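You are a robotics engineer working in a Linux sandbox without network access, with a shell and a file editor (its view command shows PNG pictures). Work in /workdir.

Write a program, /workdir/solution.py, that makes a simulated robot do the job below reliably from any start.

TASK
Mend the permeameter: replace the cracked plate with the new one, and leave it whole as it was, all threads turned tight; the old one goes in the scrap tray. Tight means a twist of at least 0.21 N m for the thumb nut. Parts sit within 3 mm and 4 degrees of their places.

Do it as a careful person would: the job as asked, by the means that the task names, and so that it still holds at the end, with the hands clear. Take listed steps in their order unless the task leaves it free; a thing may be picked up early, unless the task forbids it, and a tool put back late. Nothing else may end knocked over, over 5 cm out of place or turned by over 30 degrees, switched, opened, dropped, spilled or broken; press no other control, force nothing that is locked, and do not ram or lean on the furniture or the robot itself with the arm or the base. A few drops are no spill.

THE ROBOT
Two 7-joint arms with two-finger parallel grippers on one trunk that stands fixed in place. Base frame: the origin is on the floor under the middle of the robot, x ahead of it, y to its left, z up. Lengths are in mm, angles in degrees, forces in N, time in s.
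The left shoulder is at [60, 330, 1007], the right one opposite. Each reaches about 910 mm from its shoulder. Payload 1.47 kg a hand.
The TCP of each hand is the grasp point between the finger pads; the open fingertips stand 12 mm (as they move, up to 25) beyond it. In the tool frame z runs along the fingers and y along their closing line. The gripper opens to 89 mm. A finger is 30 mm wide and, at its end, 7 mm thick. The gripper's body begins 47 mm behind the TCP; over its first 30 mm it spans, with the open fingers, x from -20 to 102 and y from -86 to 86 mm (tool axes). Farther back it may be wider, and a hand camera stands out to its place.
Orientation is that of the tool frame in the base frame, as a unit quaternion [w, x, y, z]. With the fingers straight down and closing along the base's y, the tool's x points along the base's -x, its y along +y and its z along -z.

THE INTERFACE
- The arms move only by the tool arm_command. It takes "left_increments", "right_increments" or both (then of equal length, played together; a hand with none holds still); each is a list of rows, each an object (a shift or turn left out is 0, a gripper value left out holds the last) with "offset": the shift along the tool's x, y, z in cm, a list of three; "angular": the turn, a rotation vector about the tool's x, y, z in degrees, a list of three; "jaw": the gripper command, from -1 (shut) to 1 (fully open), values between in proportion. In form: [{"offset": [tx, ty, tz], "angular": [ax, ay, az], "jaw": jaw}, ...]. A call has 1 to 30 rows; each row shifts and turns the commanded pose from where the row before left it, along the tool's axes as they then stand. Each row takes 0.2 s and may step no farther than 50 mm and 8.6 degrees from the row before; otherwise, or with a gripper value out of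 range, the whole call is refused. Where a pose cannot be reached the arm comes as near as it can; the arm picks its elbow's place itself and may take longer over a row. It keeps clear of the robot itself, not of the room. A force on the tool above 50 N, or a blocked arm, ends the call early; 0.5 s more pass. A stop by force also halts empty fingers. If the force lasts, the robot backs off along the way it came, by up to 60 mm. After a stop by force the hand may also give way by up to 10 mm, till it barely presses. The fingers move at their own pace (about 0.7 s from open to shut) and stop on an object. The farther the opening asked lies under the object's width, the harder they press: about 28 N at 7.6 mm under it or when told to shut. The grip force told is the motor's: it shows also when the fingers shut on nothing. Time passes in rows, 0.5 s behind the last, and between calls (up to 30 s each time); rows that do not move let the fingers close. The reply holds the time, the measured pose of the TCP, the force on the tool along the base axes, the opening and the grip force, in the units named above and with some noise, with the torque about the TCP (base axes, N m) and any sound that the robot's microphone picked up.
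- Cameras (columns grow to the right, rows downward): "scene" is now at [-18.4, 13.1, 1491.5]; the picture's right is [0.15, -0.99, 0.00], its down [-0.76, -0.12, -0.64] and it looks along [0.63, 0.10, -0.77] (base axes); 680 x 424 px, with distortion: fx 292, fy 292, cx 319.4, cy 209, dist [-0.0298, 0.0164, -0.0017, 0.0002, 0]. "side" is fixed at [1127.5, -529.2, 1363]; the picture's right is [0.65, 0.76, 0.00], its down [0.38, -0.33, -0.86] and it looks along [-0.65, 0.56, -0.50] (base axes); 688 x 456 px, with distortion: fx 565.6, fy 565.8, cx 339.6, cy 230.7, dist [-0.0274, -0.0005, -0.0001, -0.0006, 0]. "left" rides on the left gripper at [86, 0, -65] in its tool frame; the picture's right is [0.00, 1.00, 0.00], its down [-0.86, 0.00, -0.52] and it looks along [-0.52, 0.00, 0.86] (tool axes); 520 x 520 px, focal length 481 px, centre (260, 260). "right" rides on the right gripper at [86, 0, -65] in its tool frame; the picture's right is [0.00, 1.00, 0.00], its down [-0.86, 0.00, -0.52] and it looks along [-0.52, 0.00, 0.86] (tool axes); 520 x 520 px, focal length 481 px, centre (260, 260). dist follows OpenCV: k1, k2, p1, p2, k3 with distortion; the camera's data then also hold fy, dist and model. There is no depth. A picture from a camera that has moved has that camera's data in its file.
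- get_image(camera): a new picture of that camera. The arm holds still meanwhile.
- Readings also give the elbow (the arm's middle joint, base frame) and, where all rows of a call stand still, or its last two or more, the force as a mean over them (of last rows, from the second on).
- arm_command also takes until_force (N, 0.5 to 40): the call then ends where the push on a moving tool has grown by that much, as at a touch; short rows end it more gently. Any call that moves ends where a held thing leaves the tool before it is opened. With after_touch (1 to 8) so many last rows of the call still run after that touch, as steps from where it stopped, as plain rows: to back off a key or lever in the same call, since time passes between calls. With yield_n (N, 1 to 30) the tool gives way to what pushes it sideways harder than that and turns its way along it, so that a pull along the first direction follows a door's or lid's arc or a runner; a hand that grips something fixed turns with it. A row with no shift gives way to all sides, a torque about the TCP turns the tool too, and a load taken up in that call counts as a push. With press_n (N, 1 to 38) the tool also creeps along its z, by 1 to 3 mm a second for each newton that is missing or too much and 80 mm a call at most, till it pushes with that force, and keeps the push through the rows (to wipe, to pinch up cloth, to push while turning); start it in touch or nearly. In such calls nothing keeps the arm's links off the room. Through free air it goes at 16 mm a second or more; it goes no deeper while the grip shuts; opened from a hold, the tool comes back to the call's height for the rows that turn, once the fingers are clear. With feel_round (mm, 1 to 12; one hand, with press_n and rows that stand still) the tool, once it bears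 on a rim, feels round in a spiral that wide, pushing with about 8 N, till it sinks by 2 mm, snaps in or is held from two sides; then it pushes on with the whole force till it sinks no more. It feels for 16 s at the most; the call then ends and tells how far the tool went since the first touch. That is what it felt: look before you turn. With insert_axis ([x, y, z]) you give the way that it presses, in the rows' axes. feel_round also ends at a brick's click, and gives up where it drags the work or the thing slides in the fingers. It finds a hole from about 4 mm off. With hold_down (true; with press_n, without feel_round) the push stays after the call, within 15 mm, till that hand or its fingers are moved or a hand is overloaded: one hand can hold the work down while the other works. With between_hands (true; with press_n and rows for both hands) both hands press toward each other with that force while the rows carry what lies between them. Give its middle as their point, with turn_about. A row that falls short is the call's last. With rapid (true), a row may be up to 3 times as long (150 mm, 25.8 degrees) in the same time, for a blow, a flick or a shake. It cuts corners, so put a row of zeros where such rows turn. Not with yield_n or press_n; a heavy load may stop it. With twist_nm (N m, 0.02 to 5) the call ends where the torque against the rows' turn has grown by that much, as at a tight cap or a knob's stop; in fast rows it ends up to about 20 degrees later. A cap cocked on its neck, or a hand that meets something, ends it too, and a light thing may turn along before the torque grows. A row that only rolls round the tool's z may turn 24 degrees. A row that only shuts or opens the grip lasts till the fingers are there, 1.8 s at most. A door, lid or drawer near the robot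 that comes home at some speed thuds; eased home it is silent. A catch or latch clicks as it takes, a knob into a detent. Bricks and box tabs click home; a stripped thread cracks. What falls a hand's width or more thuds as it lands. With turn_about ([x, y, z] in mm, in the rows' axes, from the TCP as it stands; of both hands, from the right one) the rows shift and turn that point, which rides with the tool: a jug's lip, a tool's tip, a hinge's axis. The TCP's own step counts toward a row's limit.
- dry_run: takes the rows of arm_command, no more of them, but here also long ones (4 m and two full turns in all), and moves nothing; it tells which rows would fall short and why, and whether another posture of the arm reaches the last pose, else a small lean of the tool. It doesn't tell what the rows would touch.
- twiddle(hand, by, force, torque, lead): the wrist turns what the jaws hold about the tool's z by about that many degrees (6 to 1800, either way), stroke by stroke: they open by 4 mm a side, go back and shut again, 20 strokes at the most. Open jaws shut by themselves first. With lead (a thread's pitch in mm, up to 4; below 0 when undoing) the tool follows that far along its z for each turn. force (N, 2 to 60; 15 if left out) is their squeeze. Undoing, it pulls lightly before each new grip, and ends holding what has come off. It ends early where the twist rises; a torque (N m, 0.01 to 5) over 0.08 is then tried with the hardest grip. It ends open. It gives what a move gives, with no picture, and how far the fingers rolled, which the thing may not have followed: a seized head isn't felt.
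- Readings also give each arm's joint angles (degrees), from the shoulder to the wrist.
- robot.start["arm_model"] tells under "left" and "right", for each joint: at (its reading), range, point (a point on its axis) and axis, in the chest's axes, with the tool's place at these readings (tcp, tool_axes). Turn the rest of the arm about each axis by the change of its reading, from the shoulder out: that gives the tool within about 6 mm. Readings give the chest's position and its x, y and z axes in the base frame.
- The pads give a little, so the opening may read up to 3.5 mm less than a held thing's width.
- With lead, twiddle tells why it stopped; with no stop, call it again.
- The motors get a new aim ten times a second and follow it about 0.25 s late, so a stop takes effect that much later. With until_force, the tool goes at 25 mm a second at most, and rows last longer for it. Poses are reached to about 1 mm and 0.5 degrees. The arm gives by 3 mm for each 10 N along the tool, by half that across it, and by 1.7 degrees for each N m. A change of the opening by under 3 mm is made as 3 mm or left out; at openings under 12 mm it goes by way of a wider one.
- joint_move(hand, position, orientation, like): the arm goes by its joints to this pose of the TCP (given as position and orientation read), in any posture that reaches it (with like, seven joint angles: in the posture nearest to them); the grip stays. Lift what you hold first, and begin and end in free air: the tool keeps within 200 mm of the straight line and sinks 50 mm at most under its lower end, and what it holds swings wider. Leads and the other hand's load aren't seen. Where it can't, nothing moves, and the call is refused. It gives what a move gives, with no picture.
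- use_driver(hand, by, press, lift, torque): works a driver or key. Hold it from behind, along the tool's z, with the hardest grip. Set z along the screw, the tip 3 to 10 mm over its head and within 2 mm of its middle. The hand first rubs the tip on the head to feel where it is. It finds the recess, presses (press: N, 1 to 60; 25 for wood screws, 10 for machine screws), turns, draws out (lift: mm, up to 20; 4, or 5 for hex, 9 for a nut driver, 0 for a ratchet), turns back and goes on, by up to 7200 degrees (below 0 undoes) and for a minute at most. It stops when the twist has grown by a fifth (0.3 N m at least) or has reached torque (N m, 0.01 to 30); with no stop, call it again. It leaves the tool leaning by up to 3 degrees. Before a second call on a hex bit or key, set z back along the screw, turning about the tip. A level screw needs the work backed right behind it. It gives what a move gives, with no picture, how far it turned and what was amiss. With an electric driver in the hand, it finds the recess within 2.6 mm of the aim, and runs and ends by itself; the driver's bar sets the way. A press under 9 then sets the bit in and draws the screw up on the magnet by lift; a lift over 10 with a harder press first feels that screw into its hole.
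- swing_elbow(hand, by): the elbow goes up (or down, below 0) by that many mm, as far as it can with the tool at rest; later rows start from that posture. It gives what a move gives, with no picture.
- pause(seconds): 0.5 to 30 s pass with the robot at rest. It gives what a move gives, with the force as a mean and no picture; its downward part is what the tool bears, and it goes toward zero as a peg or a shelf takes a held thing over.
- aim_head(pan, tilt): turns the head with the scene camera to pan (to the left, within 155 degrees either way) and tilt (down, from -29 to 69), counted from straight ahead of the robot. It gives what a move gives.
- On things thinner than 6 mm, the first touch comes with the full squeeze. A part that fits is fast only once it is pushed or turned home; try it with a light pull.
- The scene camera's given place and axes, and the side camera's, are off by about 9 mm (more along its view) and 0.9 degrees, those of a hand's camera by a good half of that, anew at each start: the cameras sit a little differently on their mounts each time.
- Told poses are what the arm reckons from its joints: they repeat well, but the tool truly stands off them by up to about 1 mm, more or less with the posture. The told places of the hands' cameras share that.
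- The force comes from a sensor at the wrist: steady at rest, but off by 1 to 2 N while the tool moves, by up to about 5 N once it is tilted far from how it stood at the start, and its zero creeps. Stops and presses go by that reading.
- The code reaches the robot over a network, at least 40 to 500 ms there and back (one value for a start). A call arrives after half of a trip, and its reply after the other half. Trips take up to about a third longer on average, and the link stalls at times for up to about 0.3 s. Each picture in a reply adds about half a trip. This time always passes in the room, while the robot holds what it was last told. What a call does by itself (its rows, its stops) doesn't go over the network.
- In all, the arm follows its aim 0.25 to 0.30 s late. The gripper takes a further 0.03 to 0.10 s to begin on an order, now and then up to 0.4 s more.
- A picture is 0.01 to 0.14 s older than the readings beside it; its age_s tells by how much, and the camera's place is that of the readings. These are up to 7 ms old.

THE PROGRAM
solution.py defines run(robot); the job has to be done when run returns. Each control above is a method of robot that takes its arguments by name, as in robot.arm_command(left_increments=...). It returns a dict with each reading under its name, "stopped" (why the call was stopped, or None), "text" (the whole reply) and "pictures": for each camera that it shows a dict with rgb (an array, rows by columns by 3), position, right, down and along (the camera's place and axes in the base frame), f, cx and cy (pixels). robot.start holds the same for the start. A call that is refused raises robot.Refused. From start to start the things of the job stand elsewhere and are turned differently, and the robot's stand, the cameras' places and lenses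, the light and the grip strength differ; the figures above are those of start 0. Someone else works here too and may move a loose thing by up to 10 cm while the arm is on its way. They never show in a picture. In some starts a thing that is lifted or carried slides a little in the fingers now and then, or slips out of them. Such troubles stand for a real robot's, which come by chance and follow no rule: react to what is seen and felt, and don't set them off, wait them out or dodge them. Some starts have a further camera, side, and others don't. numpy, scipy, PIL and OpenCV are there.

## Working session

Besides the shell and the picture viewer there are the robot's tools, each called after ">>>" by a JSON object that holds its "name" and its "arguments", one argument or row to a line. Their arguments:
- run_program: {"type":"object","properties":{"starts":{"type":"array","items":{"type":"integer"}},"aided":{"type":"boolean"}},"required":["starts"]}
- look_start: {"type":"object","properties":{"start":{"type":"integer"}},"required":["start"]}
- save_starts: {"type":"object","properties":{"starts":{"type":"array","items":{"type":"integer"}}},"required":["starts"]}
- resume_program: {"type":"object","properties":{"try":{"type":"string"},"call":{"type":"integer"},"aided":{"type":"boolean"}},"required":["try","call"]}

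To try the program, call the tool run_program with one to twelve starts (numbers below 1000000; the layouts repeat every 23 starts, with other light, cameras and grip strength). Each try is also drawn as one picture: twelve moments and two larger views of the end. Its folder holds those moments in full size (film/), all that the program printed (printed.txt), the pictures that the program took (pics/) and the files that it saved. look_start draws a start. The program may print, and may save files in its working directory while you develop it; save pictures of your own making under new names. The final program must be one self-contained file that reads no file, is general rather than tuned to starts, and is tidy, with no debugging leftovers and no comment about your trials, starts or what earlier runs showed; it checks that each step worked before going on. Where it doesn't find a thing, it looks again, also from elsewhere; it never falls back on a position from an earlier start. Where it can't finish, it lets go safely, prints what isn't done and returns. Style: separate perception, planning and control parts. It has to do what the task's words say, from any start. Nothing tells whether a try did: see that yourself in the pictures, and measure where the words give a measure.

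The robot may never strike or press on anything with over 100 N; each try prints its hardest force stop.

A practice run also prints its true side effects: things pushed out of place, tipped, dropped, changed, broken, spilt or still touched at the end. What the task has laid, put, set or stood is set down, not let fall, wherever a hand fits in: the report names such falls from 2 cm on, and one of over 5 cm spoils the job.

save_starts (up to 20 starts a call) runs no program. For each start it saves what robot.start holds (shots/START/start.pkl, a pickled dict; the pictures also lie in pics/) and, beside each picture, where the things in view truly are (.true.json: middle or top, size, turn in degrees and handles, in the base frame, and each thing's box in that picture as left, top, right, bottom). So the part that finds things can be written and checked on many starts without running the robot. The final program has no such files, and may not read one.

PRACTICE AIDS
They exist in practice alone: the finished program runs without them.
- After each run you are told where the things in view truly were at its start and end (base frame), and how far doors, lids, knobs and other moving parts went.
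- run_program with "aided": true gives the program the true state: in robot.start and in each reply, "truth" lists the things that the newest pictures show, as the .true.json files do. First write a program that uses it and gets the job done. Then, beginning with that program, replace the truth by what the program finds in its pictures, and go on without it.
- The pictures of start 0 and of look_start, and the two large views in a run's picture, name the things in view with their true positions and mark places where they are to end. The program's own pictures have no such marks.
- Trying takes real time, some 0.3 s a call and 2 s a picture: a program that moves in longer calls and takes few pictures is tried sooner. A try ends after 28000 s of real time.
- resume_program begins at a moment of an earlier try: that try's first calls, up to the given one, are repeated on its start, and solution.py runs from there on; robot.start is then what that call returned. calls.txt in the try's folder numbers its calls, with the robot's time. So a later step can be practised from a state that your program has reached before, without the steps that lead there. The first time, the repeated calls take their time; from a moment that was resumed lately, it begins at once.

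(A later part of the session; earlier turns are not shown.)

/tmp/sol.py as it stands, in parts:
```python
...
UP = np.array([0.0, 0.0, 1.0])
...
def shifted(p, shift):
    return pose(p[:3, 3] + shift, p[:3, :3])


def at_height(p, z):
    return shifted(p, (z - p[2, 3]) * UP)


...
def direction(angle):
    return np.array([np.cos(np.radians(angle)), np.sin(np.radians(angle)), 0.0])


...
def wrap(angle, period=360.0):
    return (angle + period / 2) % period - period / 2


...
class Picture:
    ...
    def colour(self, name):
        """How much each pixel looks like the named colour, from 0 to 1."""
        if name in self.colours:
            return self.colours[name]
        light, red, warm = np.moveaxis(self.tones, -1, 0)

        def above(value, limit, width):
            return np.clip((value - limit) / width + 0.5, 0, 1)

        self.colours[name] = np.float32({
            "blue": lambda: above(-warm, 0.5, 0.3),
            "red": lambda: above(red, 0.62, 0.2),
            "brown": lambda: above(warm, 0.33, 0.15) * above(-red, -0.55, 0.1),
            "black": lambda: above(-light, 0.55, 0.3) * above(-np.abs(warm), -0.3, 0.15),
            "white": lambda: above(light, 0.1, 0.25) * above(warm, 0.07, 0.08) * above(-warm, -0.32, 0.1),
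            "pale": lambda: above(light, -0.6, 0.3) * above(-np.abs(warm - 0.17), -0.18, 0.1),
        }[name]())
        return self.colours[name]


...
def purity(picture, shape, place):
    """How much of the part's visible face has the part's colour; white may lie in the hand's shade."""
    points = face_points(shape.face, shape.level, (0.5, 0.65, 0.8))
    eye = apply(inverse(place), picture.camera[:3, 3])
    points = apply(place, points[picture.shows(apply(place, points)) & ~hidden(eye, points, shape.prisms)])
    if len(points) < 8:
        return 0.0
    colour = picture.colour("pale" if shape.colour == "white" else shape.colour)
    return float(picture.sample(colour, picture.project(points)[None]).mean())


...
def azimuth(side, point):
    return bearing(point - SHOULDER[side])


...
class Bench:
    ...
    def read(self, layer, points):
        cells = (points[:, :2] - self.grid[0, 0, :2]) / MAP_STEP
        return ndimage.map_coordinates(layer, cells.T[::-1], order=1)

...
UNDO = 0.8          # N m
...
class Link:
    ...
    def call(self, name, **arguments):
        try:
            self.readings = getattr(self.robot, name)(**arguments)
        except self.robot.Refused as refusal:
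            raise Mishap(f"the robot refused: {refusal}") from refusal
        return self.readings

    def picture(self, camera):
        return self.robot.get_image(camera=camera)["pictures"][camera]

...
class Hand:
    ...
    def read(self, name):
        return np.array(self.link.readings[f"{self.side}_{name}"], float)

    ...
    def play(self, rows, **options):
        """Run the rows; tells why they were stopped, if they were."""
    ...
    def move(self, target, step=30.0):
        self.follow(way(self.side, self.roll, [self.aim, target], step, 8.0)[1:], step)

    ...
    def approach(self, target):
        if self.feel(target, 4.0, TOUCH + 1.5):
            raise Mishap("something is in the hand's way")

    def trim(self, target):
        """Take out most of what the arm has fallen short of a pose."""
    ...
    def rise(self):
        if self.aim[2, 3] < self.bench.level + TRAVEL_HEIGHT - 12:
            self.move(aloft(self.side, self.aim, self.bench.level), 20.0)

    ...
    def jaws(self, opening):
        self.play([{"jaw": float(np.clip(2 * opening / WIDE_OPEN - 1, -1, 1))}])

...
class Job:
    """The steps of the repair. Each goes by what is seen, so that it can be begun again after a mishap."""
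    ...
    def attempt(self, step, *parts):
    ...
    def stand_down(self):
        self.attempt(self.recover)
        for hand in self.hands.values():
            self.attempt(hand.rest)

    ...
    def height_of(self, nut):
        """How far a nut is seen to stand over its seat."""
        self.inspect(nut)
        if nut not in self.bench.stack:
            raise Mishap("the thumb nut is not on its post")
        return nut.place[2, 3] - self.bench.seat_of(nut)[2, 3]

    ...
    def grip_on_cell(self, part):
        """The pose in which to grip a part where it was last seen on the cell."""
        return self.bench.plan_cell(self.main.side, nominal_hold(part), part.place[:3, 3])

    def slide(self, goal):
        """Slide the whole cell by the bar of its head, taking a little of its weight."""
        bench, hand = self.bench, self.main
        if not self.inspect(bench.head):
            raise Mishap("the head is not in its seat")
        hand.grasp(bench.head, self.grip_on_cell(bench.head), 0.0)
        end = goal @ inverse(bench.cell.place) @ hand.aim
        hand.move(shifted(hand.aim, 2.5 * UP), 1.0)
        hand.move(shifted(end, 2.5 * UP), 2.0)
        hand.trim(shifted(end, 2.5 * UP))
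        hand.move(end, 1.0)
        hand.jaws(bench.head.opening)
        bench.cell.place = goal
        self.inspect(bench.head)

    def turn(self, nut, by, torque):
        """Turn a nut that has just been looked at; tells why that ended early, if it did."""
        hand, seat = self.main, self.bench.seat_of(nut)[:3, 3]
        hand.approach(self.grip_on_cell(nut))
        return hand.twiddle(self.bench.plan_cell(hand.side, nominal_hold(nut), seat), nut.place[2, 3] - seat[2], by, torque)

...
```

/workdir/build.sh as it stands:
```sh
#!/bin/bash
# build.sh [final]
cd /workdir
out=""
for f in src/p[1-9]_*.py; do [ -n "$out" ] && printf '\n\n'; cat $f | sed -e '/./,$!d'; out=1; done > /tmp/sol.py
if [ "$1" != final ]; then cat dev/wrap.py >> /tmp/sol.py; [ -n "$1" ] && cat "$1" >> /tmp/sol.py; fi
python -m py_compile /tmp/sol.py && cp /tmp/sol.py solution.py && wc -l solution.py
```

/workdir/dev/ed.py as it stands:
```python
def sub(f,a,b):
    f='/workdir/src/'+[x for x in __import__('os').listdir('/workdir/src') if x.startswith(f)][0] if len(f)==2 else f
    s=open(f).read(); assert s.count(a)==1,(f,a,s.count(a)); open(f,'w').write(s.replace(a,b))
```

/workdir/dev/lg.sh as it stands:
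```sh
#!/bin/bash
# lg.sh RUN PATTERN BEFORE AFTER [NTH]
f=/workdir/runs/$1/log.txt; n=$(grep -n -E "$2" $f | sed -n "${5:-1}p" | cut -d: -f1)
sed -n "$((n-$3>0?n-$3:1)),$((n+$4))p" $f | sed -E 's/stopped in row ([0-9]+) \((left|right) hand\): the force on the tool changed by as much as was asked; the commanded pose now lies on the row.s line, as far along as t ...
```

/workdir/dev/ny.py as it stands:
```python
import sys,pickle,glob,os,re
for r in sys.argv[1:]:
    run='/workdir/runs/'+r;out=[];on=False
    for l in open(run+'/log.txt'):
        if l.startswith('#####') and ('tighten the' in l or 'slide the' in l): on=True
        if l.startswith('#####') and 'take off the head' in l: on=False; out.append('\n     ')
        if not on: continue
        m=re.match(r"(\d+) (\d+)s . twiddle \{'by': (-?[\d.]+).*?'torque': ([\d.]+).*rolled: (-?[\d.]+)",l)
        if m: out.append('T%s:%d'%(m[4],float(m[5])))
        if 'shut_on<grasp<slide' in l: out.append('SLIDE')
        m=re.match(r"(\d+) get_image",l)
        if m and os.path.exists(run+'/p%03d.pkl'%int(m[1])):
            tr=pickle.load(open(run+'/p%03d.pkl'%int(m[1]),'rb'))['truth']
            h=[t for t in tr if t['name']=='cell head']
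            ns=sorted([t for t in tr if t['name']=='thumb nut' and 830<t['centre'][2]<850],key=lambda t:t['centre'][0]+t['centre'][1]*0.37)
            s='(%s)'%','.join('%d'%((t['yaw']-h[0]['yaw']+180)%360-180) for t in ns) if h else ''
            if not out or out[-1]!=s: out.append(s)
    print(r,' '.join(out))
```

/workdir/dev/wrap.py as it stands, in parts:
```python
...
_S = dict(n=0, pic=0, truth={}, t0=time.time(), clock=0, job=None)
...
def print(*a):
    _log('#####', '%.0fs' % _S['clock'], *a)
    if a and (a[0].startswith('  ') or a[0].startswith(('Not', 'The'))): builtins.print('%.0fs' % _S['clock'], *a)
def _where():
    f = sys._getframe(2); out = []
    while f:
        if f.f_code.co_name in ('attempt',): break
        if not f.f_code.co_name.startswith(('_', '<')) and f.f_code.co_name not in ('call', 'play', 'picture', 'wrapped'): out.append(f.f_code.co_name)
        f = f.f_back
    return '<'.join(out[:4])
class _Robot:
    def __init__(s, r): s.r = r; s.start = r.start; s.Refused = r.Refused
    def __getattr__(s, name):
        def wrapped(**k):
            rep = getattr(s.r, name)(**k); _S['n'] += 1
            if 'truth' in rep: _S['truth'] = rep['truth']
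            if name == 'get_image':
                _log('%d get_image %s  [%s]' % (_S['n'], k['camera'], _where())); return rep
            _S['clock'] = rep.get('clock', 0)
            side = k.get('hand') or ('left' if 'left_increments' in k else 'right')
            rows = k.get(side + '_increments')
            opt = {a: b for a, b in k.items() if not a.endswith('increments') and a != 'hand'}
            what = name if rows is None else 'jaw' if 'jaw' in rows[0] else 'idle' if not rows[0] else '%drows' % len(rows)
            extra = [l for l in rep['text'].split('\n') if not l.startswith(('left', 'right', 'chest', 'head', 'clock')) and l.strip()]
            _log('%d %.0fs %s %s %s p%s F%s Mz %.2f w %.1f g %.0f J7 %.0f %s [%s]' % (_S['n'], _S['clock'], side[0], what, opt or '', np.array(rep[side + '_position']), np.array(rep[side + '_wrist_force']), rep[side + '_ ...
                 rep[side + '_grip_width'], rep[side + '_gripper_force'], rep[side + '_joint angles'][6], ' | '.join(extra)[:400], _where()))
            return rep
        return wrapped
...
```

```bash
cd /workdir && W=200 dev/lg.sh 019_start11 "^516 " 0 50; cat runs/019_start*/printed.txt | grep break
```

```text
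516 1448s l 4rows p[671.3 74.5 916.5] F[ 0.4 0.3 -0.7] Mz 0.06 w 44.4 g 0 J7 -0 [follow<move<rise<hover]
517 1449s l 1rows p[671.5 74.7 916.5] F[ 0.5 0.4 -0.4] Mz 0.06 w 44.4 g 0 J7 -0 [follow<move<hover<over_seat]
518 1450s l jaw p[671.4 74.7 916.5] F[ 0.5 0.2 -0.5] Mz 0.05 w 44.4 g 0 J7 -0 [jaws<over_seat<inspect<slide]
 find_cell #520: cell at [666.6 73.5 739.1] yaw 153.6 tilt 0.0 sup 0.99/207 pur 0.97 ERR [ 0.1 -0.1] z -0.9 yaw -0.4 
 find_on_cell #520: cell head at [666.2 73.6 810.1] yaw 153.8 tilt 0.0 sup 0.96/189 pur 0.96 ERR [-0.8 0.6] z -0.9 yaw -0.2 
521 1452s l 2rows p[625. 96. 915.9] F[ 0.5 0.5 -0.1] Mz 0.05 w 44.4 g 0 J7 -1 [follow<move<hover<over_seat]
522 1453s l jaw p[625.2 95.9 915.7] F[ 0.6 0.3 -0.2] Mz 0.05 w 44.4 g 0 J7 -1 [jaws<over_seat<inspect<height_of]
 find_cell #524: cell at [666.7 73.1 739.1] yaw 153.5 tilt 0.0 sup 0.96/140 pur 0.99 ERR [ 0.3 -0.5] z -0.9 yaw -0.5 
 find_on_cell #524: thumb nut at [621.4 95.6 831.1] yaw -138.8 tilt 0.0 sup 0.95/77 pur 1.00 ERR [-0.6 -0.4] z -1.9 
525 1458s l 13rows u5.0 p[625.2 96.1 863.7] F[ 0.8 0.3 -0.2] Mz 0.06 w 44.4 g 0 J7 -1 [feel<approach<run<run]
526 1459s l jaw p[624.4 94.3 864.2] F[-0.9 -1.9 0.5] Mz 0.04 w 31.8 g 28 J7 -1 [jaws<run<run]
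527 1460s l idle p[624.4 94.3 864.2] F[-0.8 -2.1 0.5] Mz 0.04 w 31.8 g 28 J7 -1 [run<run]
528 1461s l 3rows p[624.4 94.4 864.2] F[-0.9 -2.4 0.1] Mz 0.02 w 31.8 g 27 J7 0 [run<run]
529 1463s l 3rows p[624.5 94.4 864.2] F[-0.9 -2.6 0. ] Mz 0.02 w 31.8 g 28 J7 2 [run<run]
530 1464s l 3rows p[624.5 94.5 864.2] F[-1. -2.7 -0.1] Mz 0.04 w 31.8 g 28 J7 3 [run<run]
531 1465s l 3rows p[624.5 94.6 864.2] F[-0.9 -2.5 0. ] Mz 0.04 w 31.8 g 28 J7 5 [run<run]
532 1466s l 3rows p[624.6 94.6 864.2] F[-0.9 -2.3 -0.1] Mz 0.02 w 31.8 g 28 J7 6 [run<run]
533 1468s l 3rows p[624.6 94.7 864.2] F[-0.9 -2.2 -0.2] Mz 0.03 w 31.8 g 28 J7 7 [run<run]
534 1469s l 3rows p[624.6 94.7 864.2] F[-1.9 -1.4 0.2] Mz 0.08 w 31.8 g 29 J7 9 [run<run]
535 1470s l 3rows p[624.7 94.7 864.2] F[-1.4 -2. -0.3] Mz 0.03 w 31.8 g 28 J7 10 [run<run]
536 1471s l 3rows p[624.7 94.8 864.2] F[-1.8 -2.1 0.1] Mz 0.03 w 31.8 g 28 J7 12 [run<run]
537 1472s l jaw p[626.2 96.2 864.1] F[ 0.6 0.2 -0.4] Mz 0.04 w 44.0 g 0 J7 12 [jaws<run<run]
538 1474s l 3rows p[625.5 96.1 916. ] F[0.2 0.5 0. ] Mz 0.05 w 44.0 g 0 J7 11 [follow<move<rise<hover]
539 1475s l 4rows p[715.2 52. 916.2] F[ 0.9 0.3 -0.6] Mz 0.05 w 44.0 g 0 J7 -2 [follow<move<hover<over_seat]
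540 1476s l jaw p[715.5 52.1 916.5] F[ 0.5 0. -0.5] Mz 0.05 w 44.0 g 0 J7 -2 [jaws<over_seat<inspect<height_of]
 find_cell #542: cell at [666.8 73.3 739.1] yaw 153.7 tilt 0.0 sup 0.98/182 pur 0.94 ERR [ 0.3 -0.3] z -0.9 yaw -0.3 
 find_on_cell #542: thumb nut at [711.3 51.1 832.2] yaw 169.1 tilt 0.0 sup 0.88/77 pur 1.00 ERR [-0.7 0.1] z -0.8 
543 1481s l 13rows u5.0 p[715.9 52.3 865.2] F[ 0.8 0.2 -0.5] Mz 0.06 w 44.0 g 0 J7 -1 [feel<approach<run<run]
544 1482s l jaw p[714.9 50. 866.6] F[-0.9 -2.1 -0.1] Mz 0.05 w 31.8 g 28 J7 -1 [jaws<run<run]
545 1483s l idle p[714.9 50. 866.6] F[-0.9 -2.2 0.1] Mz 0.05 w 31.8 g 28 J7 -1 [run<run]
546 1484s l 3rows p[714.9 50. 866.6] F[-1. -2.1 1.4] Mz 0.02 w 31.8 g 28 J7 0 [run<run]
547 1486s l 3rows p[715. 50.1 866.6] F[-2.1 -1.8 0.8] Mz 0.03 w 31.8 g 28 J7 2 [run<run]
548 1487s l 3rows p[714.9 50.2 866.6] F[-1.4 -2.5 1.4] Mz 0.05 w 31.8 g 27 J7 3 [run<run]
549 1488s l 3rows p[715. 50.3 866.6] F[-1.7 -1.7 1.2] Mz 0.03 w 31.8 g 28 J7 4 [run<run]
550 1489s l 3rows p[715.1 50.3 866.6] F[-2. -1.5 1. ] Mz 0.03 w 31.8 g 28 J7 6 [run<run]
551 1491s l 3rows p[715. 50.5 866.6] F[-1.2 -2.3 1.2] Mz 0.03 w 31.8 g 28 J7 7 [run<run]
552 1492s l 3rows p[715.1 50.5 866.6] F[-1.5 -1.7 1.3] Mz 0.03 w 31.8 g 28 J7 8 [run<run]
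553 1493s l 3rows p[715.2 50.5 866.6] F[-1.7 -1.5 1.4] Mz 0.02 w 31.8 g 28 J7 10 [run<run]
554 1494s l 3rows p[715.2 50.6 866.6] F[-2.5 -0.9 1.4] Mz 0.03 w 31.8 g 28 J7 12 [run<run]
555 1496s l jaw p[716.4 51.6 865.6] F[ 0.7 0.3 -0.3] Mz 0.04 w 44.0 g 0 J7 12 [jaws<run<run]
556 1497s l 3rows p[716.1 52. 911.7] F[ 0.4 0.2 -0.6] Mz 0.05 w 44.0 g 0 J7 12 [follow<move<rise<recover]
557 1501s l 20rows p[ 327.3 429.4 1120.2] F[ 0.4 0.2 -0.4] Mz 0.04 w 44.0 g 0 J7 21 [follow<move<hover<rest]
##### 1501s The permeameter is mended.
break [[0.04, 0.1, 0.1, 0.12, 0.04], [0.09, 0.09, 0.06, 0.04, 0.13, 0.06]]
break [[0.15, 0.35, 0.28], [0.32, 0.19, 0.27]]
break [[0.02, 0.02, 0.0, 0.0, 0.02, 0.01, 0.04, 0.01, 0.01], [0.03, 0.02, 0.0, 0.02, 0.02, 0.02, 0.02, 0.03, 0.02]]
break [[0.19, 0.29, 0.23], [0.16, 0.01, 0.15, 0.07]]
break []
break [[0.59, 0.21, 0.52], [0.14, 0.18, 0.07]]
break []
break [[0.14, 0.11, 0.01], [0.23, 0.16, 0.12]]
break [[0.38, 0.18, 0.3], [0.25, 0.29, 0.31, 0.32, 0.27]]
break [[0.35, 0.24, 0.12], [0.24, 0.33, 0.32, 0.21]]
break [[0.06, 0.15, 0.16, 0.15, 0.03], [0.24, 0.32, 0.24]]
break ['a pose was out of reach']
```

```bash
cd /workdir && cp -r src src_v3 && python - <<'E'
s=open('dev/wrap.py').read()
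s=s.replace("""' | '.join(extra)[:400], _where()))""","""' | '.join(extra)[:400] + _nuts(), _where()))""")
s=s.replace("class _Robot:","""def _rel():
    h = [t for t in _S['truth'] or [] if t['name'] == 'cell base']
    ns = sorted([t for t in _S['truth'] or [] if t['name'] == 'thumb nut' and 830 < t['centre'][2] < 852], key=lambda t: t['centre'][0] + t['centre'][1] * 0.37)
    return [int(wrap(t['yaw'] - h[0]['yaw'])) for t in ns] if h else []
def _nuts():
    r = _rel()
    return ' N%s' % r if r else ''
class _Robot:""")
open('dev/wrap.py','w').write(s)
E
cat > dev/e11.py <<'E'

import os
def _measure(job, nut, steps=16):
    hand = job.main
    job.height_of(nut); hand.approach(job.grip_on_cell(nut)); hand.trim(job.grip_on_cell(nut)); hand.jaws(0); hand.play([{}] * 3)
    m0, r0, out = hand.read('moment')[2], np.array(_rel()), []
    for k in range(steps):
        hand.play([{'angular': [0, 0, -4.0]}, {}]); ms = [hand.read('moment')[2] - m0]
        for _ in range(2): hand.play([{}]); ms.append(hand.read('moment')[2] - m0)
        out.append('%d:%d' % (np.abs(wrap(np.array(_rel()) - r0)).max(), -100 * np.median(ms)))
    hand.jaws(nut.opening); hand.rise()
    return ' '.join(out)
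def _exp(robot):
    global TIGHT
    job = Job(robot); bench = job.bench
    TIGHT = (0.32, 0.45, 0.6)[int(abs(robot.start['pictures']['scene']['position'][0]) * 10) % 3]
    job.attempt(job.survey); job.attempt(job.draw_near)
    for nut in bench.nuts:
        job.height_of(nut); job.turn(nut, -370, UNDO)
    for nut in bench.nuts: job.height_of(nut)
    job.attempt(job.clamp)
    out = [_rel()]
    job.link.call('pause', seconds=20); out.append(_rel())
    a = bench.cell.place; b = shifted(a, -15 * direction(azimuth(job.main.side, a[:3, 3])))
    for k in range(6):
        job.attempt(lambda: job.slide((b, a)[k % 2])); out.append(_rel())
    builtins.print('T', TIGHT, out)
    for nut in bench.nuts: builtins.print(_measure(job, nut))
    job.stand_down()
_run = _exp
E
python - <<'E'
exec(open('/workdir/dev/ed.py').read())
sub('p3','''            "white": lambda''','''            "dark": lambda: above(-light, 0.25, 0.2) * above(-np.abs(warm), -0.3, 0.15),
            "white": lambda''')
sub('p3','''colour = picture.colour("pale" if shape.colour == "white" else shape.colour)''','''colour = picture.colour({"white": "pale", "black": "dark"}.get(shape.colour, shape.colour))''')
sub('p3','''white may lie in the hand's shade."""''','''white may lie in shade, and black may gleam."""''')
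sub('p3','''above(-light, 0.55, 0.3)''','''above(-light, 0.45, 0.3)''')
sub('p6','''        hand.move(shifted(end, 2.5 * UP), 2.0)
        hand.trim(shifted(end, 2.5 * UP))
        hand.move(end, 1.0)
''','''        hand.move(shifted(end, 2.5 * UP), 2.0)
        for _ in range(3):
            hand.move(shifted(hand.aim, 0.7 * (end - hand.pose)[:3, 3] * [1, 1, 0]), 1.0)
        hand.move(at_height(hand.aim, end[2, 3]), 1.0)
''')
E
./build.sh dev/e11.py
```

```text
1672 solution.py
```

>>> {"name": "run_program", "arguments": {
  "starts": [2,3,4,5,7,8,9,10,11,17,12,13],
  "aided": true
}}

```text
start 2: the program ran to its end; ended at 723 s after 399 calls; force stops 0; side effects: none; picture: runs/020_start2/film.png
truly, at the start (base frame, mm): cell base middle [636.0, 80.0, 795.0], turned -91.0 degrees; new plate middle [547.0, -64.0, 744.0], turned -99.0 degrees; brass soil ring middle [636.0, 90.0, 791.0], turned -91.0 degrees; cell head middle [636.0, 90.0, 832.0], turned -91.0 degrees; thumb nut middle [637.0, 140.0, 841.0], turned -91.0 degrees; thumb nut middle [635.0, 40.0, 841.0], turned -91.0 degrees; cracked plate middle [636.0, 90.0, 766.0], turned -91.0 degrees; scrap top [760.0, -170.0, 744.0], turned -90.0 degrees
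truly, at the end (base frame, mm): cell base middle [631.0, 84.0, 795.0], turned -92.0 degrees; new plate middle [547.0, -64.0, 744.0], turned -99.0 degrees; brass soil ring middle [631.0, 93.0, 791.0], turned -90.0 degrees; cell head middle [631.0, 94.0, 832.0], turned -92.0 degrees; thumb nut middle [633.0, 144.0, 841.0], turned 11.0 degrees; thumb nut middle [629.0, 44.0, 841.0], turned -29.0 degrees; cracked plate middle [630.0, 94.0, 766.0], turned -91.0 degrees; scrap top [760.0, -170.0, 744.0], turned -90.0 degrees
T 0.45 [[0, 0], [0, 0], [0, 0], [0, 39], [0, 39], [1, 40], [0, 40], [0, 39]]
4:1 8:1 12:2 16:0 20:2 24:2 28:1 32:0 36:1 40:0 44:1 48:0 52:0 56:0 60:1 64:1
3:27 7:26 11:18 15:15 19:12 23:6 27:2 31:1 35:2 39:0 43:1 47:2 51:3 55:1 58:2 63:3
calls 399 sim 722.9 real 777

start 3: the program ran to its end; ended at 784 s after 399 calls; force stops 0; side effects: none; picture: runs/020_start3/film.png
truly, at the start (base frame, mm): cell base middle [618.0, 212.0, 795.0], turned -137.0 degrees; new plate middle [754.0, -89.0, 744.0], turned 98.0 degrees; brass soil ring middle [625.0, 219.0, 791.0], turned -137.0 degrees; cell head middle [625.0, 219.0, 832.0], turned -137.0 degrees; thumb nut middle [661.0, 253.0, 841.0], turned -137.0 degrees; thumb nut middle [589.0, 185.0, 841.0], turned -137.0 degrees; cracked plate middle [625.0, 219.0, 766.0], turned -137.0 degrees; scrap top [582.0, -129.0, 744.0], turned 98.0 degrees; scrap tray middle [582.0, -129.0, 754.0], turned 98.0 degrees
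truly, at the end (base frame, mm): cell base middle [620.0, 213.0, 795.0], turned -140.0 degrees; new plate middle [754.0, -89.0, 744.0], turned 98.0 degrees; brass soil ring middle [629.0, 219.0, 791.0], turned -140.0 degrees; cell head middle [629.0, 219.0, 832.0], turned -140.0 degrees; thumb nut middle [666.0, 251.0, 841.0], turned -77.0 degrees; thumb nut middle [590.0, 187.0, 841.0], turned -76.0 degrees; cracked plate middle [628.0, 220.0, 766.0], turned -140.0 degrees; scrap top [582.0, -129.0, 744.0], turned 98.0 degrees
T 0.45 [[1, 0], [1, 0], [0, 0], [0, 0], [0, 0], [0, 0], [0, 0], [0, 0]]
4:22 7:13 11:12 15:11 19:3 23:8 27:4 31:1 35:1 39:1 43:1 47:1 51:1 55:-1 59:1 63:1
3:16 7:22 11:20 15:11 19:11 23:5 27:2 32:0 36:0 39:-1 43:2 48:0 52:2 56:2 60:0 64:0
calls 399 sim 784.1 real 868

start 4: the program ran to its end; ended at 671 s after 398 calls; force stops 0; side effects: none; picture: runs/020_start4/film.png
truly, at the start (base frame, mm): cell base middle [670.0, 10.0, 795.0], turned -129.0 degrees; new plate middle [818.0, 59.0, 744.0], turned -9.0 degrees; brass soil ring middle [676.0, 17.0, 791.0], turned -129.0 degrees; cell head middle [676.0, 17.0, 832.0], turned -129.0 degrees; thumb nut middle [707.0, 56.0, 841.0], turned -129.0 degrees; thumb nut middle [645.0, -22.0, 841.0], turned -129.0 degrees; cracked plate middle [676.0, 17.0, 766.0], turned -129.0 degrees; scrap top [656.0, -240.0, 744.0], turned 10.0 degrees; scrap tray middle [656.0, -240.0, 754.0], turned 10.0 degrees
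truly, at the end (base frame, mm): cell base middle [667.0, 11.0, 795.0], turned -129.0 degrees; new plate middle [818.0, 59.0, 744.0], turned -9.0 degrees; brass soil ring middle [674.0, 18.0, 791.0], turned -130.0 degrees; cell head middle [674.0, 18.0, 832.0], turned -129.0 degrees; thumb nut middle [705.0, 57.0, 841.0], turned -67.0 degrees; thumb nut middle [642.0, -20.0, 841.0], turned -67.0 degrees; cracked plate middle [674.0, 19.0, 766.0], turned -129.0 degrees; scrap top [656.0, -240.0, 744.0], turned 10.0 degrees
T 0.45 [[0, 0], [0, 0], [0, 0], [0, 0], [0, 0], [0, 0], [0, 0], [0, 0]]
3:27 7:25 11:19 15:16 19:12 23:6 26:4 30:2 34:2 38:1 42:1 46:1 50:0 54:0 58:2 62:1
4:26 6:21 10:22 14:14 18:14 22:10 26:5 30:3 34:3 38:2 42:3 46:2 50:0 54:3 58:2 62:2
calls 398 sim 670.5 real 728

start 5: the program ran to its end; ended at 787 s after 394 calls; force stops 0; side effects: none; picture: runs/020_start5/film.png
truly, at the start (base frame, mm): cell base middle [713.0, 177.0, 795.0], turned -132.0 degrees; new plate middle [663.0, -119.0, 744.0], turned 47.0 degrees; brass soil ring middle [720.0, 185.0, 791.0], turned -132.0 degrees; cell head middle [720.0, 185.0, 832.0], turned -132.0 degrees; thumb nut middle [754.0, 221.0, 841.0], turned -132.0 degrees; thumb nut middle [686.0, 148.0, 841.0], turned -132.0 degrees; cracked plate middle [720.0, 185.0, 766.0], turned -132.0 degrees; scrap top [810.0, -170.0, 744.0], turned -90.0 degrees
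truly, at the end (base frame, mm): cell base middle [711.0, 180.0, 795.0], turned -135.0 degrees; new plate middle [663.0, -119.0, 744.0], turned 47.0 degrees; brass soil ring middle [719.0, 187.0, 791.0], turned -135.0 degrees; cell head middle [719.0, 187.0, 832.0], turned -135.0 degrees; thumb nut middle [754.0, 222.0, 841.0], turned -36.0 degrees; thumb nut middle [683.0, 152.0, 841.0], turned -60.0 degrees; cracked plate middle [718.0, 187.0, 766.0], turned -135.0 degrees; scrap top [810.0, -170.0, 744.0], turned -90.0 degrees
T 0.32 [[1, 5], [1, 5], [11, 6], [11, 5], [11, 5], [10, 5], [10, 36], [10, 37]]
4:-3 8:-4 12:-3 16:-1 19:-1 23:-5 27:-3 31:-3 35:-4 39:-2 43:-1 47:-2 50:-1 54:-4 58:-3 62:-5
3:19 7:11 11:8 15:3 20:0 23:2 27:0 32:0 36:0 40:0 44:-2 48:0 52:2 56:0 61:0 65:0
calls 394 sim 786.8 real 849

start 7: the program ran to its end; ended at 797 s after 395 calls; force stops 0; side effects: none; picture: runs/020_start7/film.png
truly, at the start (base frame, mm): cell base middle [682.0, 142.0, 795.0], turned -133.0 degrees; new plate middle [794.0, -112.0, 744.0], turned -57.0 degrees; brass soil ring middle [688.0, 149.0, 791.0], turned -133.0 degrees; cell head middle [688.0, 149.0, 832.0], turned -133.0 degrees; thumb nut middle [723.0, 185.0, 841.0], turned -133.0 degrees; thumb nut middle [654.0, 113.0, 841.0], turned -133.0 degrees; cracked plate middle [689.0, 149.0, 766.0], turned -133.0 degrees; scrap top [585.0, -223.0, 744.0], turned 60.0 degrees; scrap tray middle [585.0, -223.0, 754.0], turned 60.0 degrees
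truly, at the end (base frame, mm): cell base middle [682.0, 145.0, 795.0], turned -135.0 degrees; new plate middle [794.0, -112.0, 744.0], turned -57.0 degrees; brass soil ring middle [690.0, 152.0, 791.0], turned -135.0 degrees; cell head middle [690.0, 152.0, 832.0], turned -135.0 degrees; thumb nut middle [724.0, 187.0, 841.0], turned -72.0 degrees; thumb nut middle [654.0, 116.0, 841.0], turned -72.0 degrees; cracked plate middle [689.0, 152.0, 766.0], turned -136.0 degrees; scrap top [585.0, -223.0, 744.0], turned 60.0 degrees
615s   something is in the hand's way
T 0.6 [[0, 0], [0, 0], [0, 0], [0, 0], [0, 0], [0, 0], [0, 0], [0, 0]]
3:24 7:28 11:20 15:17 18:14 22:8 26:5 30:1 34:0 39:3 42:2 46:2 50:4 55:3 58:3 63:3
4:17 7:27 11:17 15:13 19:9 23:7 27:1 31:0 35:1 39:1 43:-1 47:1 51:-2 55:1 59:1 63:1
calls 395 sim 796.6 real 880

start 8: the program ran to its end; ended at 696 s after 385 calls; force stops 0; side effects: none; picture: runs/020_start8/film.png
truly, at the start (base frame, mm): cell base middle [632.0, 91.0, 795.0], turned -80.0 degrees; new plate middle [764.0, 86.0, 744.0], turned 149.0 degrees; brass soil ring middle [630.0, 101.0, 791.0], turned -80.0 degrees; cell head middle [630.0, 101.0, 832.0], turned -80.0 degrees; thumb nut middle [621.0, 150.0, 841.0], turned -80.0 degrees; thumb nut middle [639.0, 52.0, 841.0], turned -80.0 degrees; cracked plate middle [630.0, 101.0, 766.0], turned -80.0 degrees; scrap top [760.0, -170.0, 744.0], turned -90.0 degrees; scrap tray middle [760.0, -170.0, 754.0], turned -90.0 degrees
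truly, at the end (base frame, mm): cell base middle [632.0, 91.0, 795.0], turned -80.0 degrees; new plate middle [764.0, 86.0, 744.0], turned 149.0 degrees; brass soil ring middle [630.0, 101.0, 791.0], turned -77.0 degrees; cell head middle [630.0, 101.0, 832.0], turned -79.0 degrees; thumb nut middle [621.0, 150.0, 841.0], turned -16.0 degrees; thumb nut middle [639.0, 52.0, 841.0], turned -17.0 degrees; cracked plate middle [630.0, 102.0, 766.0], turned -78.0 degrees; scrap top [760.0, -170.0, 744.0], turned -90.0 degrees
T 0.32 [[0, 1], [0, 1], [0, 1], [0, 1], [0, 1], [0, 1], [0, 0], [0, 1]]
4:26 7:21 11:21 15:15 19:10 23:9 27:6 31:4 35:3 39:3 43:4 47:5 51:6 55:4 59:4 63:4
3:24 7:24 11:20 15:14 19:13 23:8 27:3 31:2 35:0 39:1 42:2 46:1 51:1 54:2 59:3 63:2
calls 385 sim 695.8 real 768

start 9: the program ran to its end; ended at 640 s after 388 calls; force stops 0; side effects: none; picture: runs/020_start9/film.png
truly, at the start (base frame, mm): cell base middle [601.0, 147.0, 795.0], turned -124.0 degrees; new plate middle [763.0, 97.0, 744.0], turned -19.0 degrees; brass soil ring middle [606.0, 156.0, 791.0], turned -124.0 degrees; cell head middle [606.0, 156.0, 832.0], turned -124.0 degrees; thumb nut middle [634.0, 197.0, 841.0], turned -124.0 degrees; thumb nut middle [579.0, 114.0, 841.0], turned -124.0 degrees; cracked plate middle [606.0, 156.0, 766.0], turned -124.0 degrees; scrap top [670.0, -63.0, 744.0], turned 93.0 degrees; scrap tray middle [670.0, -63.0, 754.0], turned 93.0 degrees
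truly, at the end (base frame, mm): cell base middle [595.0, 151.0, 795.0], turned -124.0 degrees; new plate middle [763.0, 97.0, 744.0], turned -19.0 degrees; brass soil ring middle [601.0, 159.0, 791.0], turned -122.0 degrees; cell head middle [600.0, 158.0, 832.0], turned -124.0 degrees; thumb nut middle [628.0, 200.0, 841.0], turned -62.0 degrees; thumb nut middle [572.0, 117.0, 841.0], turned -60.0 degrees; cracked plate middle [601.0, 159.0, 766.0], turned -123.0 degrees; scrap top [670.0, -63.0, 744.0], turned 93.0 degrees
T 0.45 [[0, 0], [0, 0], [0, 0], [0, 0], [0, 0], [0, 0], [0, 0], [0, 0]]
3:27 7:25 11:23 15:18 19:9 23:7 27:4 30:3 34:2 38:4 42:4 46:3 50:-2 54:0 58:2 62:4
4:24 8:22 11:19 16:15 19:10 24:6 28:2 31:0 36:0 39:0 44:0 48:0 52:0 56:0 60:0 64:0
calls 388 sim 640.2 real 725

start 10: the program ran to its end; ended at 780 s after 423 calls; force stops 0; side effects: none; picture: runs/020_start10/film.png
truly, at the start (base frame, mm): cell base middle [649.0, 10.0, 795.0], turned -75.0 degrees; new plate middle [770.0, -27.0, 744.0], turned 103.0 degrees; brass soil ring middle [646.0, 20.0, 791.0], turned -75.0 degrees; cell head middle [646.0, 20.0, 832.0], turned -75.0 degrees; thumb nut middle [633.0, 68.0, 841.0], turned -75.0 degrees; thumb nut middle [659.0, -29.0, 841.0], turned -75.0 degrees; cracked plate middle [646.0, 20.0, 766.0], turned -75.0 degrees; scrap top [760.0, -270.0, 744.0], turned -90.0 degrees
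truly, at the end (base frame, mm): cell base middle [646.0, 11.0, 795.0], turned -75.0 degrees; new plate middle [770.0, -27.0, 744.0], turned 103.0 degrees; brass soil ring middle [644.0, 21.0, 791.0], turned -72.0 degrees; cell head middle [644.0, 21.0, 832.0], turned -75.0 degrees; thumb nut middle [630.0, 69.0, 841.0], turned -11.0 degrees; thumb nut middle [656.0, -27.0, 841.0], turned -12.0 degrees; cracked plate middle [643.0, 21.0, 766.0], turned -73.0 degrees; scrap top [760.0, -270.0, 744.0], turned -90.0 degrees
578s   something is in the hand's way
T 0.32 [[0, 0], [0, 0], [1, 0], [1, 0], [0, 0], [0, 0], [0, 0], [1, 0]]
3:22 7:22 11:17 15:16 19:8 23:4 28:1 32:0 35:0 40:0 43:0 47:0 52:-1 56:0 59:0 64:0
3:28 7:25 11:22 15:24 18:18 22:15 26:12 30:11 35:10 38:9 42:10 46:10 50:11 54:10 58:10 62:9
calls 423 sim 779.4 real 839

start 11: the program ran to its end; ended at 773 s after 442 calls; force stops 1, the hardest at 50 N; side effects: none; picture: runs/020_start11/film.png
truly, at the start (base frame, mm): cell base middle [677.0, 69.0, 795.0], turned -26.0 degrees; new plate middle [572.0, -55.0, 744.0], turned 87.0 degrees; brass soil ring middle [668.0, 74.0, 791.0], turned -26.0 degrees; cell head middle [668.0, 74.0, 832.0], turned -26.0 degrees; thumb nut middle [623.0, 96.0, 841.0], turned -26.0 degrees; thumb nut middle [713.0, 52.0, 841.0], turned -26.0 degrees; cracked plate middle [668.0, 74.0, 766.0], turned -26.0 degrees; scrap top [725.0, -136.0, 744.0], turned -75.0 degrees
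truly, at the end (base frame, mm): cell base middle [658.0, 73.0, 795.0], turned -31.0 degrees; new plate middle [572.0, -55.0, 744.0], turned 87.0 degrees; brass soil ring middle [649.0, 78.0, 791.0], turned -31.0 degrees; cell head middle [650.0, 78.0, 832.0], turned -31.0 degrees; thumb nut middle [606.0, 104.0, 841.0], turned 32.0 degrees; thumb nut middle [692.0, 53.0, 841.0], turned 60.0 degrees; cracked plate middle [648.0, 78.0, 766.0], turned -32.0 degrees; scrap top [725.0, -136.0, 744.0], turned -75.0 degrees
602s   the arm was stopped: stopped in row 2 (left hand): the force on the tool passed its limit at 50 N (the readings are from after the stop); the commanded pose is now the measured one
T 0.6 [[0, 0], [0, 0], [0, 0], [0, 0], [0, 0], [0, 0], [0, 29], [0, 30]]
4:23 7:25 12:20 15:14 20:9 23:5 28:2 32:1 36:2 40:3 43:3 48:4 51:3 56:2 59:2 64:2
4:0 8:1 12:0 16:0 19:1 23:0 27:0 31:0 35:-2 39:0 43:0 46:0 51:2 54:1 58:1 62:2
calls 442 sim 772.5 real 874

start 17: the program ran to its end; ended at 720 s after 411 calls; force stops 1, the hardest at 88 N; side effects: none; picture: runs/020_start17/film.png
truly, at the start (base frame, mm): cell base middle [663.0, 169.0, 795.0], turned -100.0 degrees; new plate middle [552.0, 24.0, 744.0], turned -60.0 degrees; brass soil ring middle [665.0, 178.0, 791.0], turned -100.0 degrees; cell head middle [665.0, 178.0, 832.0], turned -100.0 degrees; thumb nut middle [673.0, 228.0, 841.0], turned -100.0 degrees; thumb nut middle [656.0, 129.0, 841.0], turned -100.0 degrees; cracked plate middle [665.0, 178.0, 766.0], turned -100.0 degrees; scrap top [760.0, -120.0, 744.0], turned -90.0 degrees
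truly, at the end (base frame, mm): cell base middle [651.0, 170.0, 795.0], turned -104.0 degrees; new plate middle [552.0, 24.0, 744.0], turned -60.0 degrees; brass soil ring middle [654.0, 180.0, 791.0], turned -102.0 degrees; cell head middle [653.0, 179.0, 832.0], turned -104.0 degrees; thumb nut middle [665.0, 228.0, 841.0], turned -40.0 degrees; thumb nut middle [641.0, 131.0, 841.0], turned -42.0 degrees; cracked plate middle [654.0, 179.0, 766.0], turned -103.0 degrees; scrap top [760.0, -120.0, 744.0], turned -90.0 degrees
494s   the arm was stopped: stopped in row 1 (left hand): the force on the tool passed its limit at 88 N (the readings are from after the stop); the commanded pose is now the measured one
T 0.6 [[1, 0], [1, 0], [1, 0], [1, 0], [0, 0], [0, 1], [0, 1], [0, 1]]
3:26 7:28 11:26 15:22 19:17 23:14 27:9 31:8 35:9 39:6 43:8 47:8 51:8 55:8 59:9 63:9
3:21 7:24 11:19 15:12 19:6 22:6 27:3 31:-1 34:0 38:0 42:0 46:0 51:0 54:0 59:3 62:0
calls 411 sim 720.2 real 797

start 12: the program ran to its end; ended at 801 s after 397 calls; force stops 0; side effects: none; picture: runs/020_start12/film.png
truly, at the start (base frame, mm): cell base middle [645.0, 203.0, 795.0], turned -125.0 degrees; new plate middle [759.0, 1.0, 744.0], turned 113.0 degrees; brass soil ring middle [650.0, 212.0, 791.0], turned -125.0 degrees; cell head middle [650.0, 212.0, 832.0], turned -125.0 degrees; thumb nut middle [679.0, 253.0, 841.0], turned -125.0 degrees; thumb nut middle [622.0, 170.0, 841.0], turned -125.0 degrees; cracked plate middle [650.0, 211.0, 766.0], turned -125.0 degrees; scrap top [760.0, -170.0, 744.0], turned -90.0 degrees
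truly, at the end (base frame, mm): cell base middle [638.0, 205.0, 795.0], turned -128.0 degrees; new plate middle [759.0, 1.0, 744.0], turned 113.0 degrees; brass soil ring middle [645.0, 214.0, 791.0], turned -132.0 degrees; cell head middle [644.0, 214.0, 832.0], turned -128.0 degrees; thumb nut middle [675.0, 252.0, 841.0], turned -65.0 degrees; thumb nut middle [613.0, 174.0, 841.0], turned -67.0 degrees; cracked plate middle [644.0, 214.0, 766.0], turned -129.0 degrees; scrap top [760.0, -170.0, 744.0], turned -90.0 degrees
T 0.45 [[0, 0], [0, 0], [0, 0], [0, 0], [0, 0], [0, 0], [0, 0], [-1, 0]]
3:23 7:16 10:16 14:12 18:7 23:1 26:-2 31:-5 35:-6 39:-5 43:-4 47:-4 51:-5 55:-5 58:-3 63:-2
4:24 7:24 11:18 15:12 18:12 22:8 26:3 30:2 34:1 38:1 42:3 46:3 50:2 54:2 58:2 62:0
calls 397 sim 801.0 real 863

start 13: the program ran to its end; ended at 669 s after 390 calls; force stops 0; side effects: none; picture: runs/020_start13/film.png
truly, at the start (base frame, mm): cell base middle [662.0, 151.0, 795.0], turned -101.0 degrees; new plate middle [605.0, -35.0, 744.0], turned -70.0 degrees; brass soil ring middle [664.0, 161.0, 791.0], turned -101.0 degrees; cell head middle [664.0, 161.0, 832.0], turned -101.0 degrees; thumb nut middle [674.0, 210.0, 841.0], turned -101.0 degrees; thumb nut middle [654.0, 112.0, 841.0], turned -101.0 degrees; cracked plate middle [664.0, 161.0, 766.0], turned -101.0 degrees; scrap top [760.0, -170.0, 744.0], turned -90.0 degrees
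truly, at the end (base frame, mm): cell base middle [650.0, 154.0, 795.0], turned -108.0 degrees; new plate middle [605.0, -35.0, 744.0], turned -70.0 degrees; brass soil ring middle [653.0, 163.0, 791.0], turned -107.0 degrees; cell head middle [653.0, 163.0, 832.0], turned -108.0 degrees; thumb nut middle [668.0, 211.0, 841.0], turned -42.0 degrees; thumb nut middle [637.0, 116.0, 841.0], turned -45.0 degrees; cracked plate middle [653.0, 163.0, 766.0], turned -107.0 degrees; scrap top [760.0, -170.0, 744.0], turned -90.0 degrees
T 0.6 [[0, 2], [0, 2], [1, 2], [0, 2], [0, 2], [0, 2], [0, 3], [0, 2]]
3:27 8:26 12:21 16:17 20:10 24:6 28:2 32:1 36:2 40:4 44:2 48:2 52:3 56:4 60:3 64:5
4:21 7:18 10:19 14:14 19:11 23:6 26:3 31:0 35:1 38:0 43:-1 46:1 51:-1 54:0 59:0 63:0
calls 390 sim 669.4 real 742
```

```bash
cd /workdir; for r in 019_start{0,14,16,19,20,21,22} 018_start13; do python dev/ny.py $r | tail -1; done; W=200 dev/lg.sh 020_start17 "the arm was stopped" 9 2; W=200 dev/lg.sh 020_start11 "the arm was stopped" 9 2
```

```text
      (-156,172) T0.08:584 (-37,171) T0.8:-120 (84,172) T0.08:464 (84,54) T0.32:36 (44,54) T0.32:7 (44,40) T0.32:41 (35,40) T0.32:28 (35,37)
      (-48,120) T0.08:329 (-34,120) T0.8:-120 (87,121) T0.08:157 (86,-59) T0.32:100 (-18,-58) T0.32:1 (-18,-58) T0.32:1 (-22,-58) T0.32:0 (-22,-59) (-22,-58)
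      (18,22) T0.08:223 (123,21) T0.8:-120 (-116,22) T0.08:208 (-120,157) T0.32:80 (145,153) T0.32:0 (145,154) T0.32:10 (142,154) T0.32:1 (142,155) (143,159)
      (-116,131) T0.08:470 (132,130) T0.8:-120 (-107,131) T0.08:316 (-107,143) T0.32:62 (175,143) T0.32:10 (175,141) T0.32:1 (175,141) T0.32:12 (175,145) (175,150)
      (14,-149) T0.08:379 (-43,-149) T0.8:-120 (77,-149) T0.08:182 (77,-17) T0.32:83 (-29,-17) T0.32:0 (-29,-22) T0.32:1 (-30,-22) T0.32:0 (-30,-24) (-30,-21)
      (-170,139) T0.08:461 (87,139) T0.8:-120 (-153,139) T0.08:270 (-153,-179) T0.32:83 (110,-179) T0.32:21 (110,-180) T0.32:1 (110,-180) T0.32:15 (110,-177) (114,-177)
      (-54,149) T0.08:405 (-54,87) T0.8:-120 (-53,-152) T0.08:430 (-169,-153) T0.32:31 (-168,162) T0.32:1 (-169,162) T0.32:1 (-169,151) T0.32:1 (-169,151) (-163,151)
      (174,98) T0.08:453 (58,98) T0.8:-120 (178,98) T0.08:263 (148,153) T0.32:44 (126,155) T0.32:1 (126,156) T0.32:11 (104,156) T0.32:1 (103,156)
200 486s l 23rows p[659.4 178.2 910.7] F[ 0.6 -0.1 0.2] Mz -0.02 w 44.4 g 0 J7 86 N[1, 0] [follow<move<hover<over_seat]
201 486s l jaw p[659.5 178.6 910.7] F[ 0.5 -0.2 0.2] Mz -0.02 w 44.4 g 0 J7 87 N[1, 0] [jaws<over_seat<inspect<slide]
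 find_cell #203: cell at [660. 178.8 740.8] yaw 75.8 tilt 0.0 sup 0.91/185 pur 0.97 ERR [ 0.4 -1.5] z 0.8 yaw -0.2 
 find_on_cell #203: cell head at [660.1 178.6 811.8] yaw 75.6 tilt 0.0 sup 0.95/192 pur 0.97 ERR [ 0.1 -0.4] z 0.8 yaw -0.4 
204 491s l 16rows u5.0 p[658.9 176.2 846.6] F[ 0.6 -0.1 0.1] Mz -0.01 w 44.4 g 0 J7 86 N[1, 0] [feel<approach<grasp<slide]
205 492s l jaw p[659.5 176.6 847.9] F[ 1.7 -0.1 2.5] Mz -0.01 w 31.8 g 28 J7 86 N[1, 0] [jaws<shut_on<grasp<slide]
206 494s l 3rows p[660.7 170.3 853.2] F[ 1.3 -3.4 4.4] Mz -0.20 w 31.8 g 28 J7 86 stops so far: 1, the hardest at 88 N | stopped in row 1 (left hand): the force on the tool passed its limit at 88 N (t
##### 494s the arm was stopped: stopped in row 1 (left hand): the force on the tool passed its limit at 88 N (the readings are from after the stop)
207 495s l jaw p[660.6 170.3 853.2] F[ 0.5 -0.1 0.3] Mz -0.02 w 45.5 g 0 J7 86 stops so far: 1, the hardest at 88 N N[0, 1] [jaws<recover]
208 496s l 3rows p[660.2 172.2 911.4] F[0.5 0.1 0.2] Mz -0.01 w 45.5 g 0 J7 87 stops so far: 1, the hardest at 88 N N[0, 1] [follow<move<rise<recover]
275 594s l 1rows p[652.4 80.6 907.9] F[ 0. 0.1 -0.4] Mz 0.02 w 45.5 g 0 J7 -5 N[0, 0] [follow<move<hover<over_seat]
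276 595s l jaw p[652.3 80.7 908. ] F[ 0. 0.1 -0.2] Mz 0.01 w 45.5 g 0 J7 -5 N[0, 0] [jaws<over_seat<inspect<slide]
 find_cell #278: cell at [654. 79.3 739. ] yaw 149.1 tilt 0.0 sup 1.00/216 pur 0.96 ERR [ 0.1 -0.2] z -1.0 yaw 0.1 
 find_on_cell #278: cell head at [654.8 79.3 810. ] yaw 149.2 tilt 0.0 sup 0.98/203 pur 0.96 ERR [-0.2 0.3] z -1.0 yaw 0.2 
279 600s l 16rows u5.0 p[652.6 80.5 844.3] F[-0.3 0.2 0.3] Mz 0.01 w 45.5 g 0 J7 -4 N[0, 0] [feel<approach<grasp<slide]
280 601s l jaw p[652.9 80.7 845.6] F[-0.4 0.6 2. ] Mz 0.02 w 31.8 g 28 J7 -4 N[0, 0] [jaws<shut_on<grasp<slide]
281 602s l 3rows p[654.3 81.2 847.8] F[0.1 1.1 2.9] Mz 0.06 w 31.8 g 28 J7 -4 stops so far: 1, the hardest at 50 N | stopped in row 2 (left hand): the force on the tool passed its limit at 50 N (the r
##### 602s the arm was stopped: stopped in row 2 (left hand): the force on the tool passed its limit at 50 N (the readings are from after the stop)
282 603s l jaw p[653.1 80. 846.3] F[ 0. 0.4 -0.4] Mz 0.01 w 45.5 g 0 J7 -4 stops so far: 1, the hardest at 50 N N[0, 30] [jaws<recover]
283 604s l 4rows p[652.9 80. 908.7] F[ 0.1 0.1 -0.8] Mz 0.02 w 45.5 g 0 J7 -5 stops so far: 1, the hardest at 50 N N[0, 30] [follow<move<rise<recover]
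```

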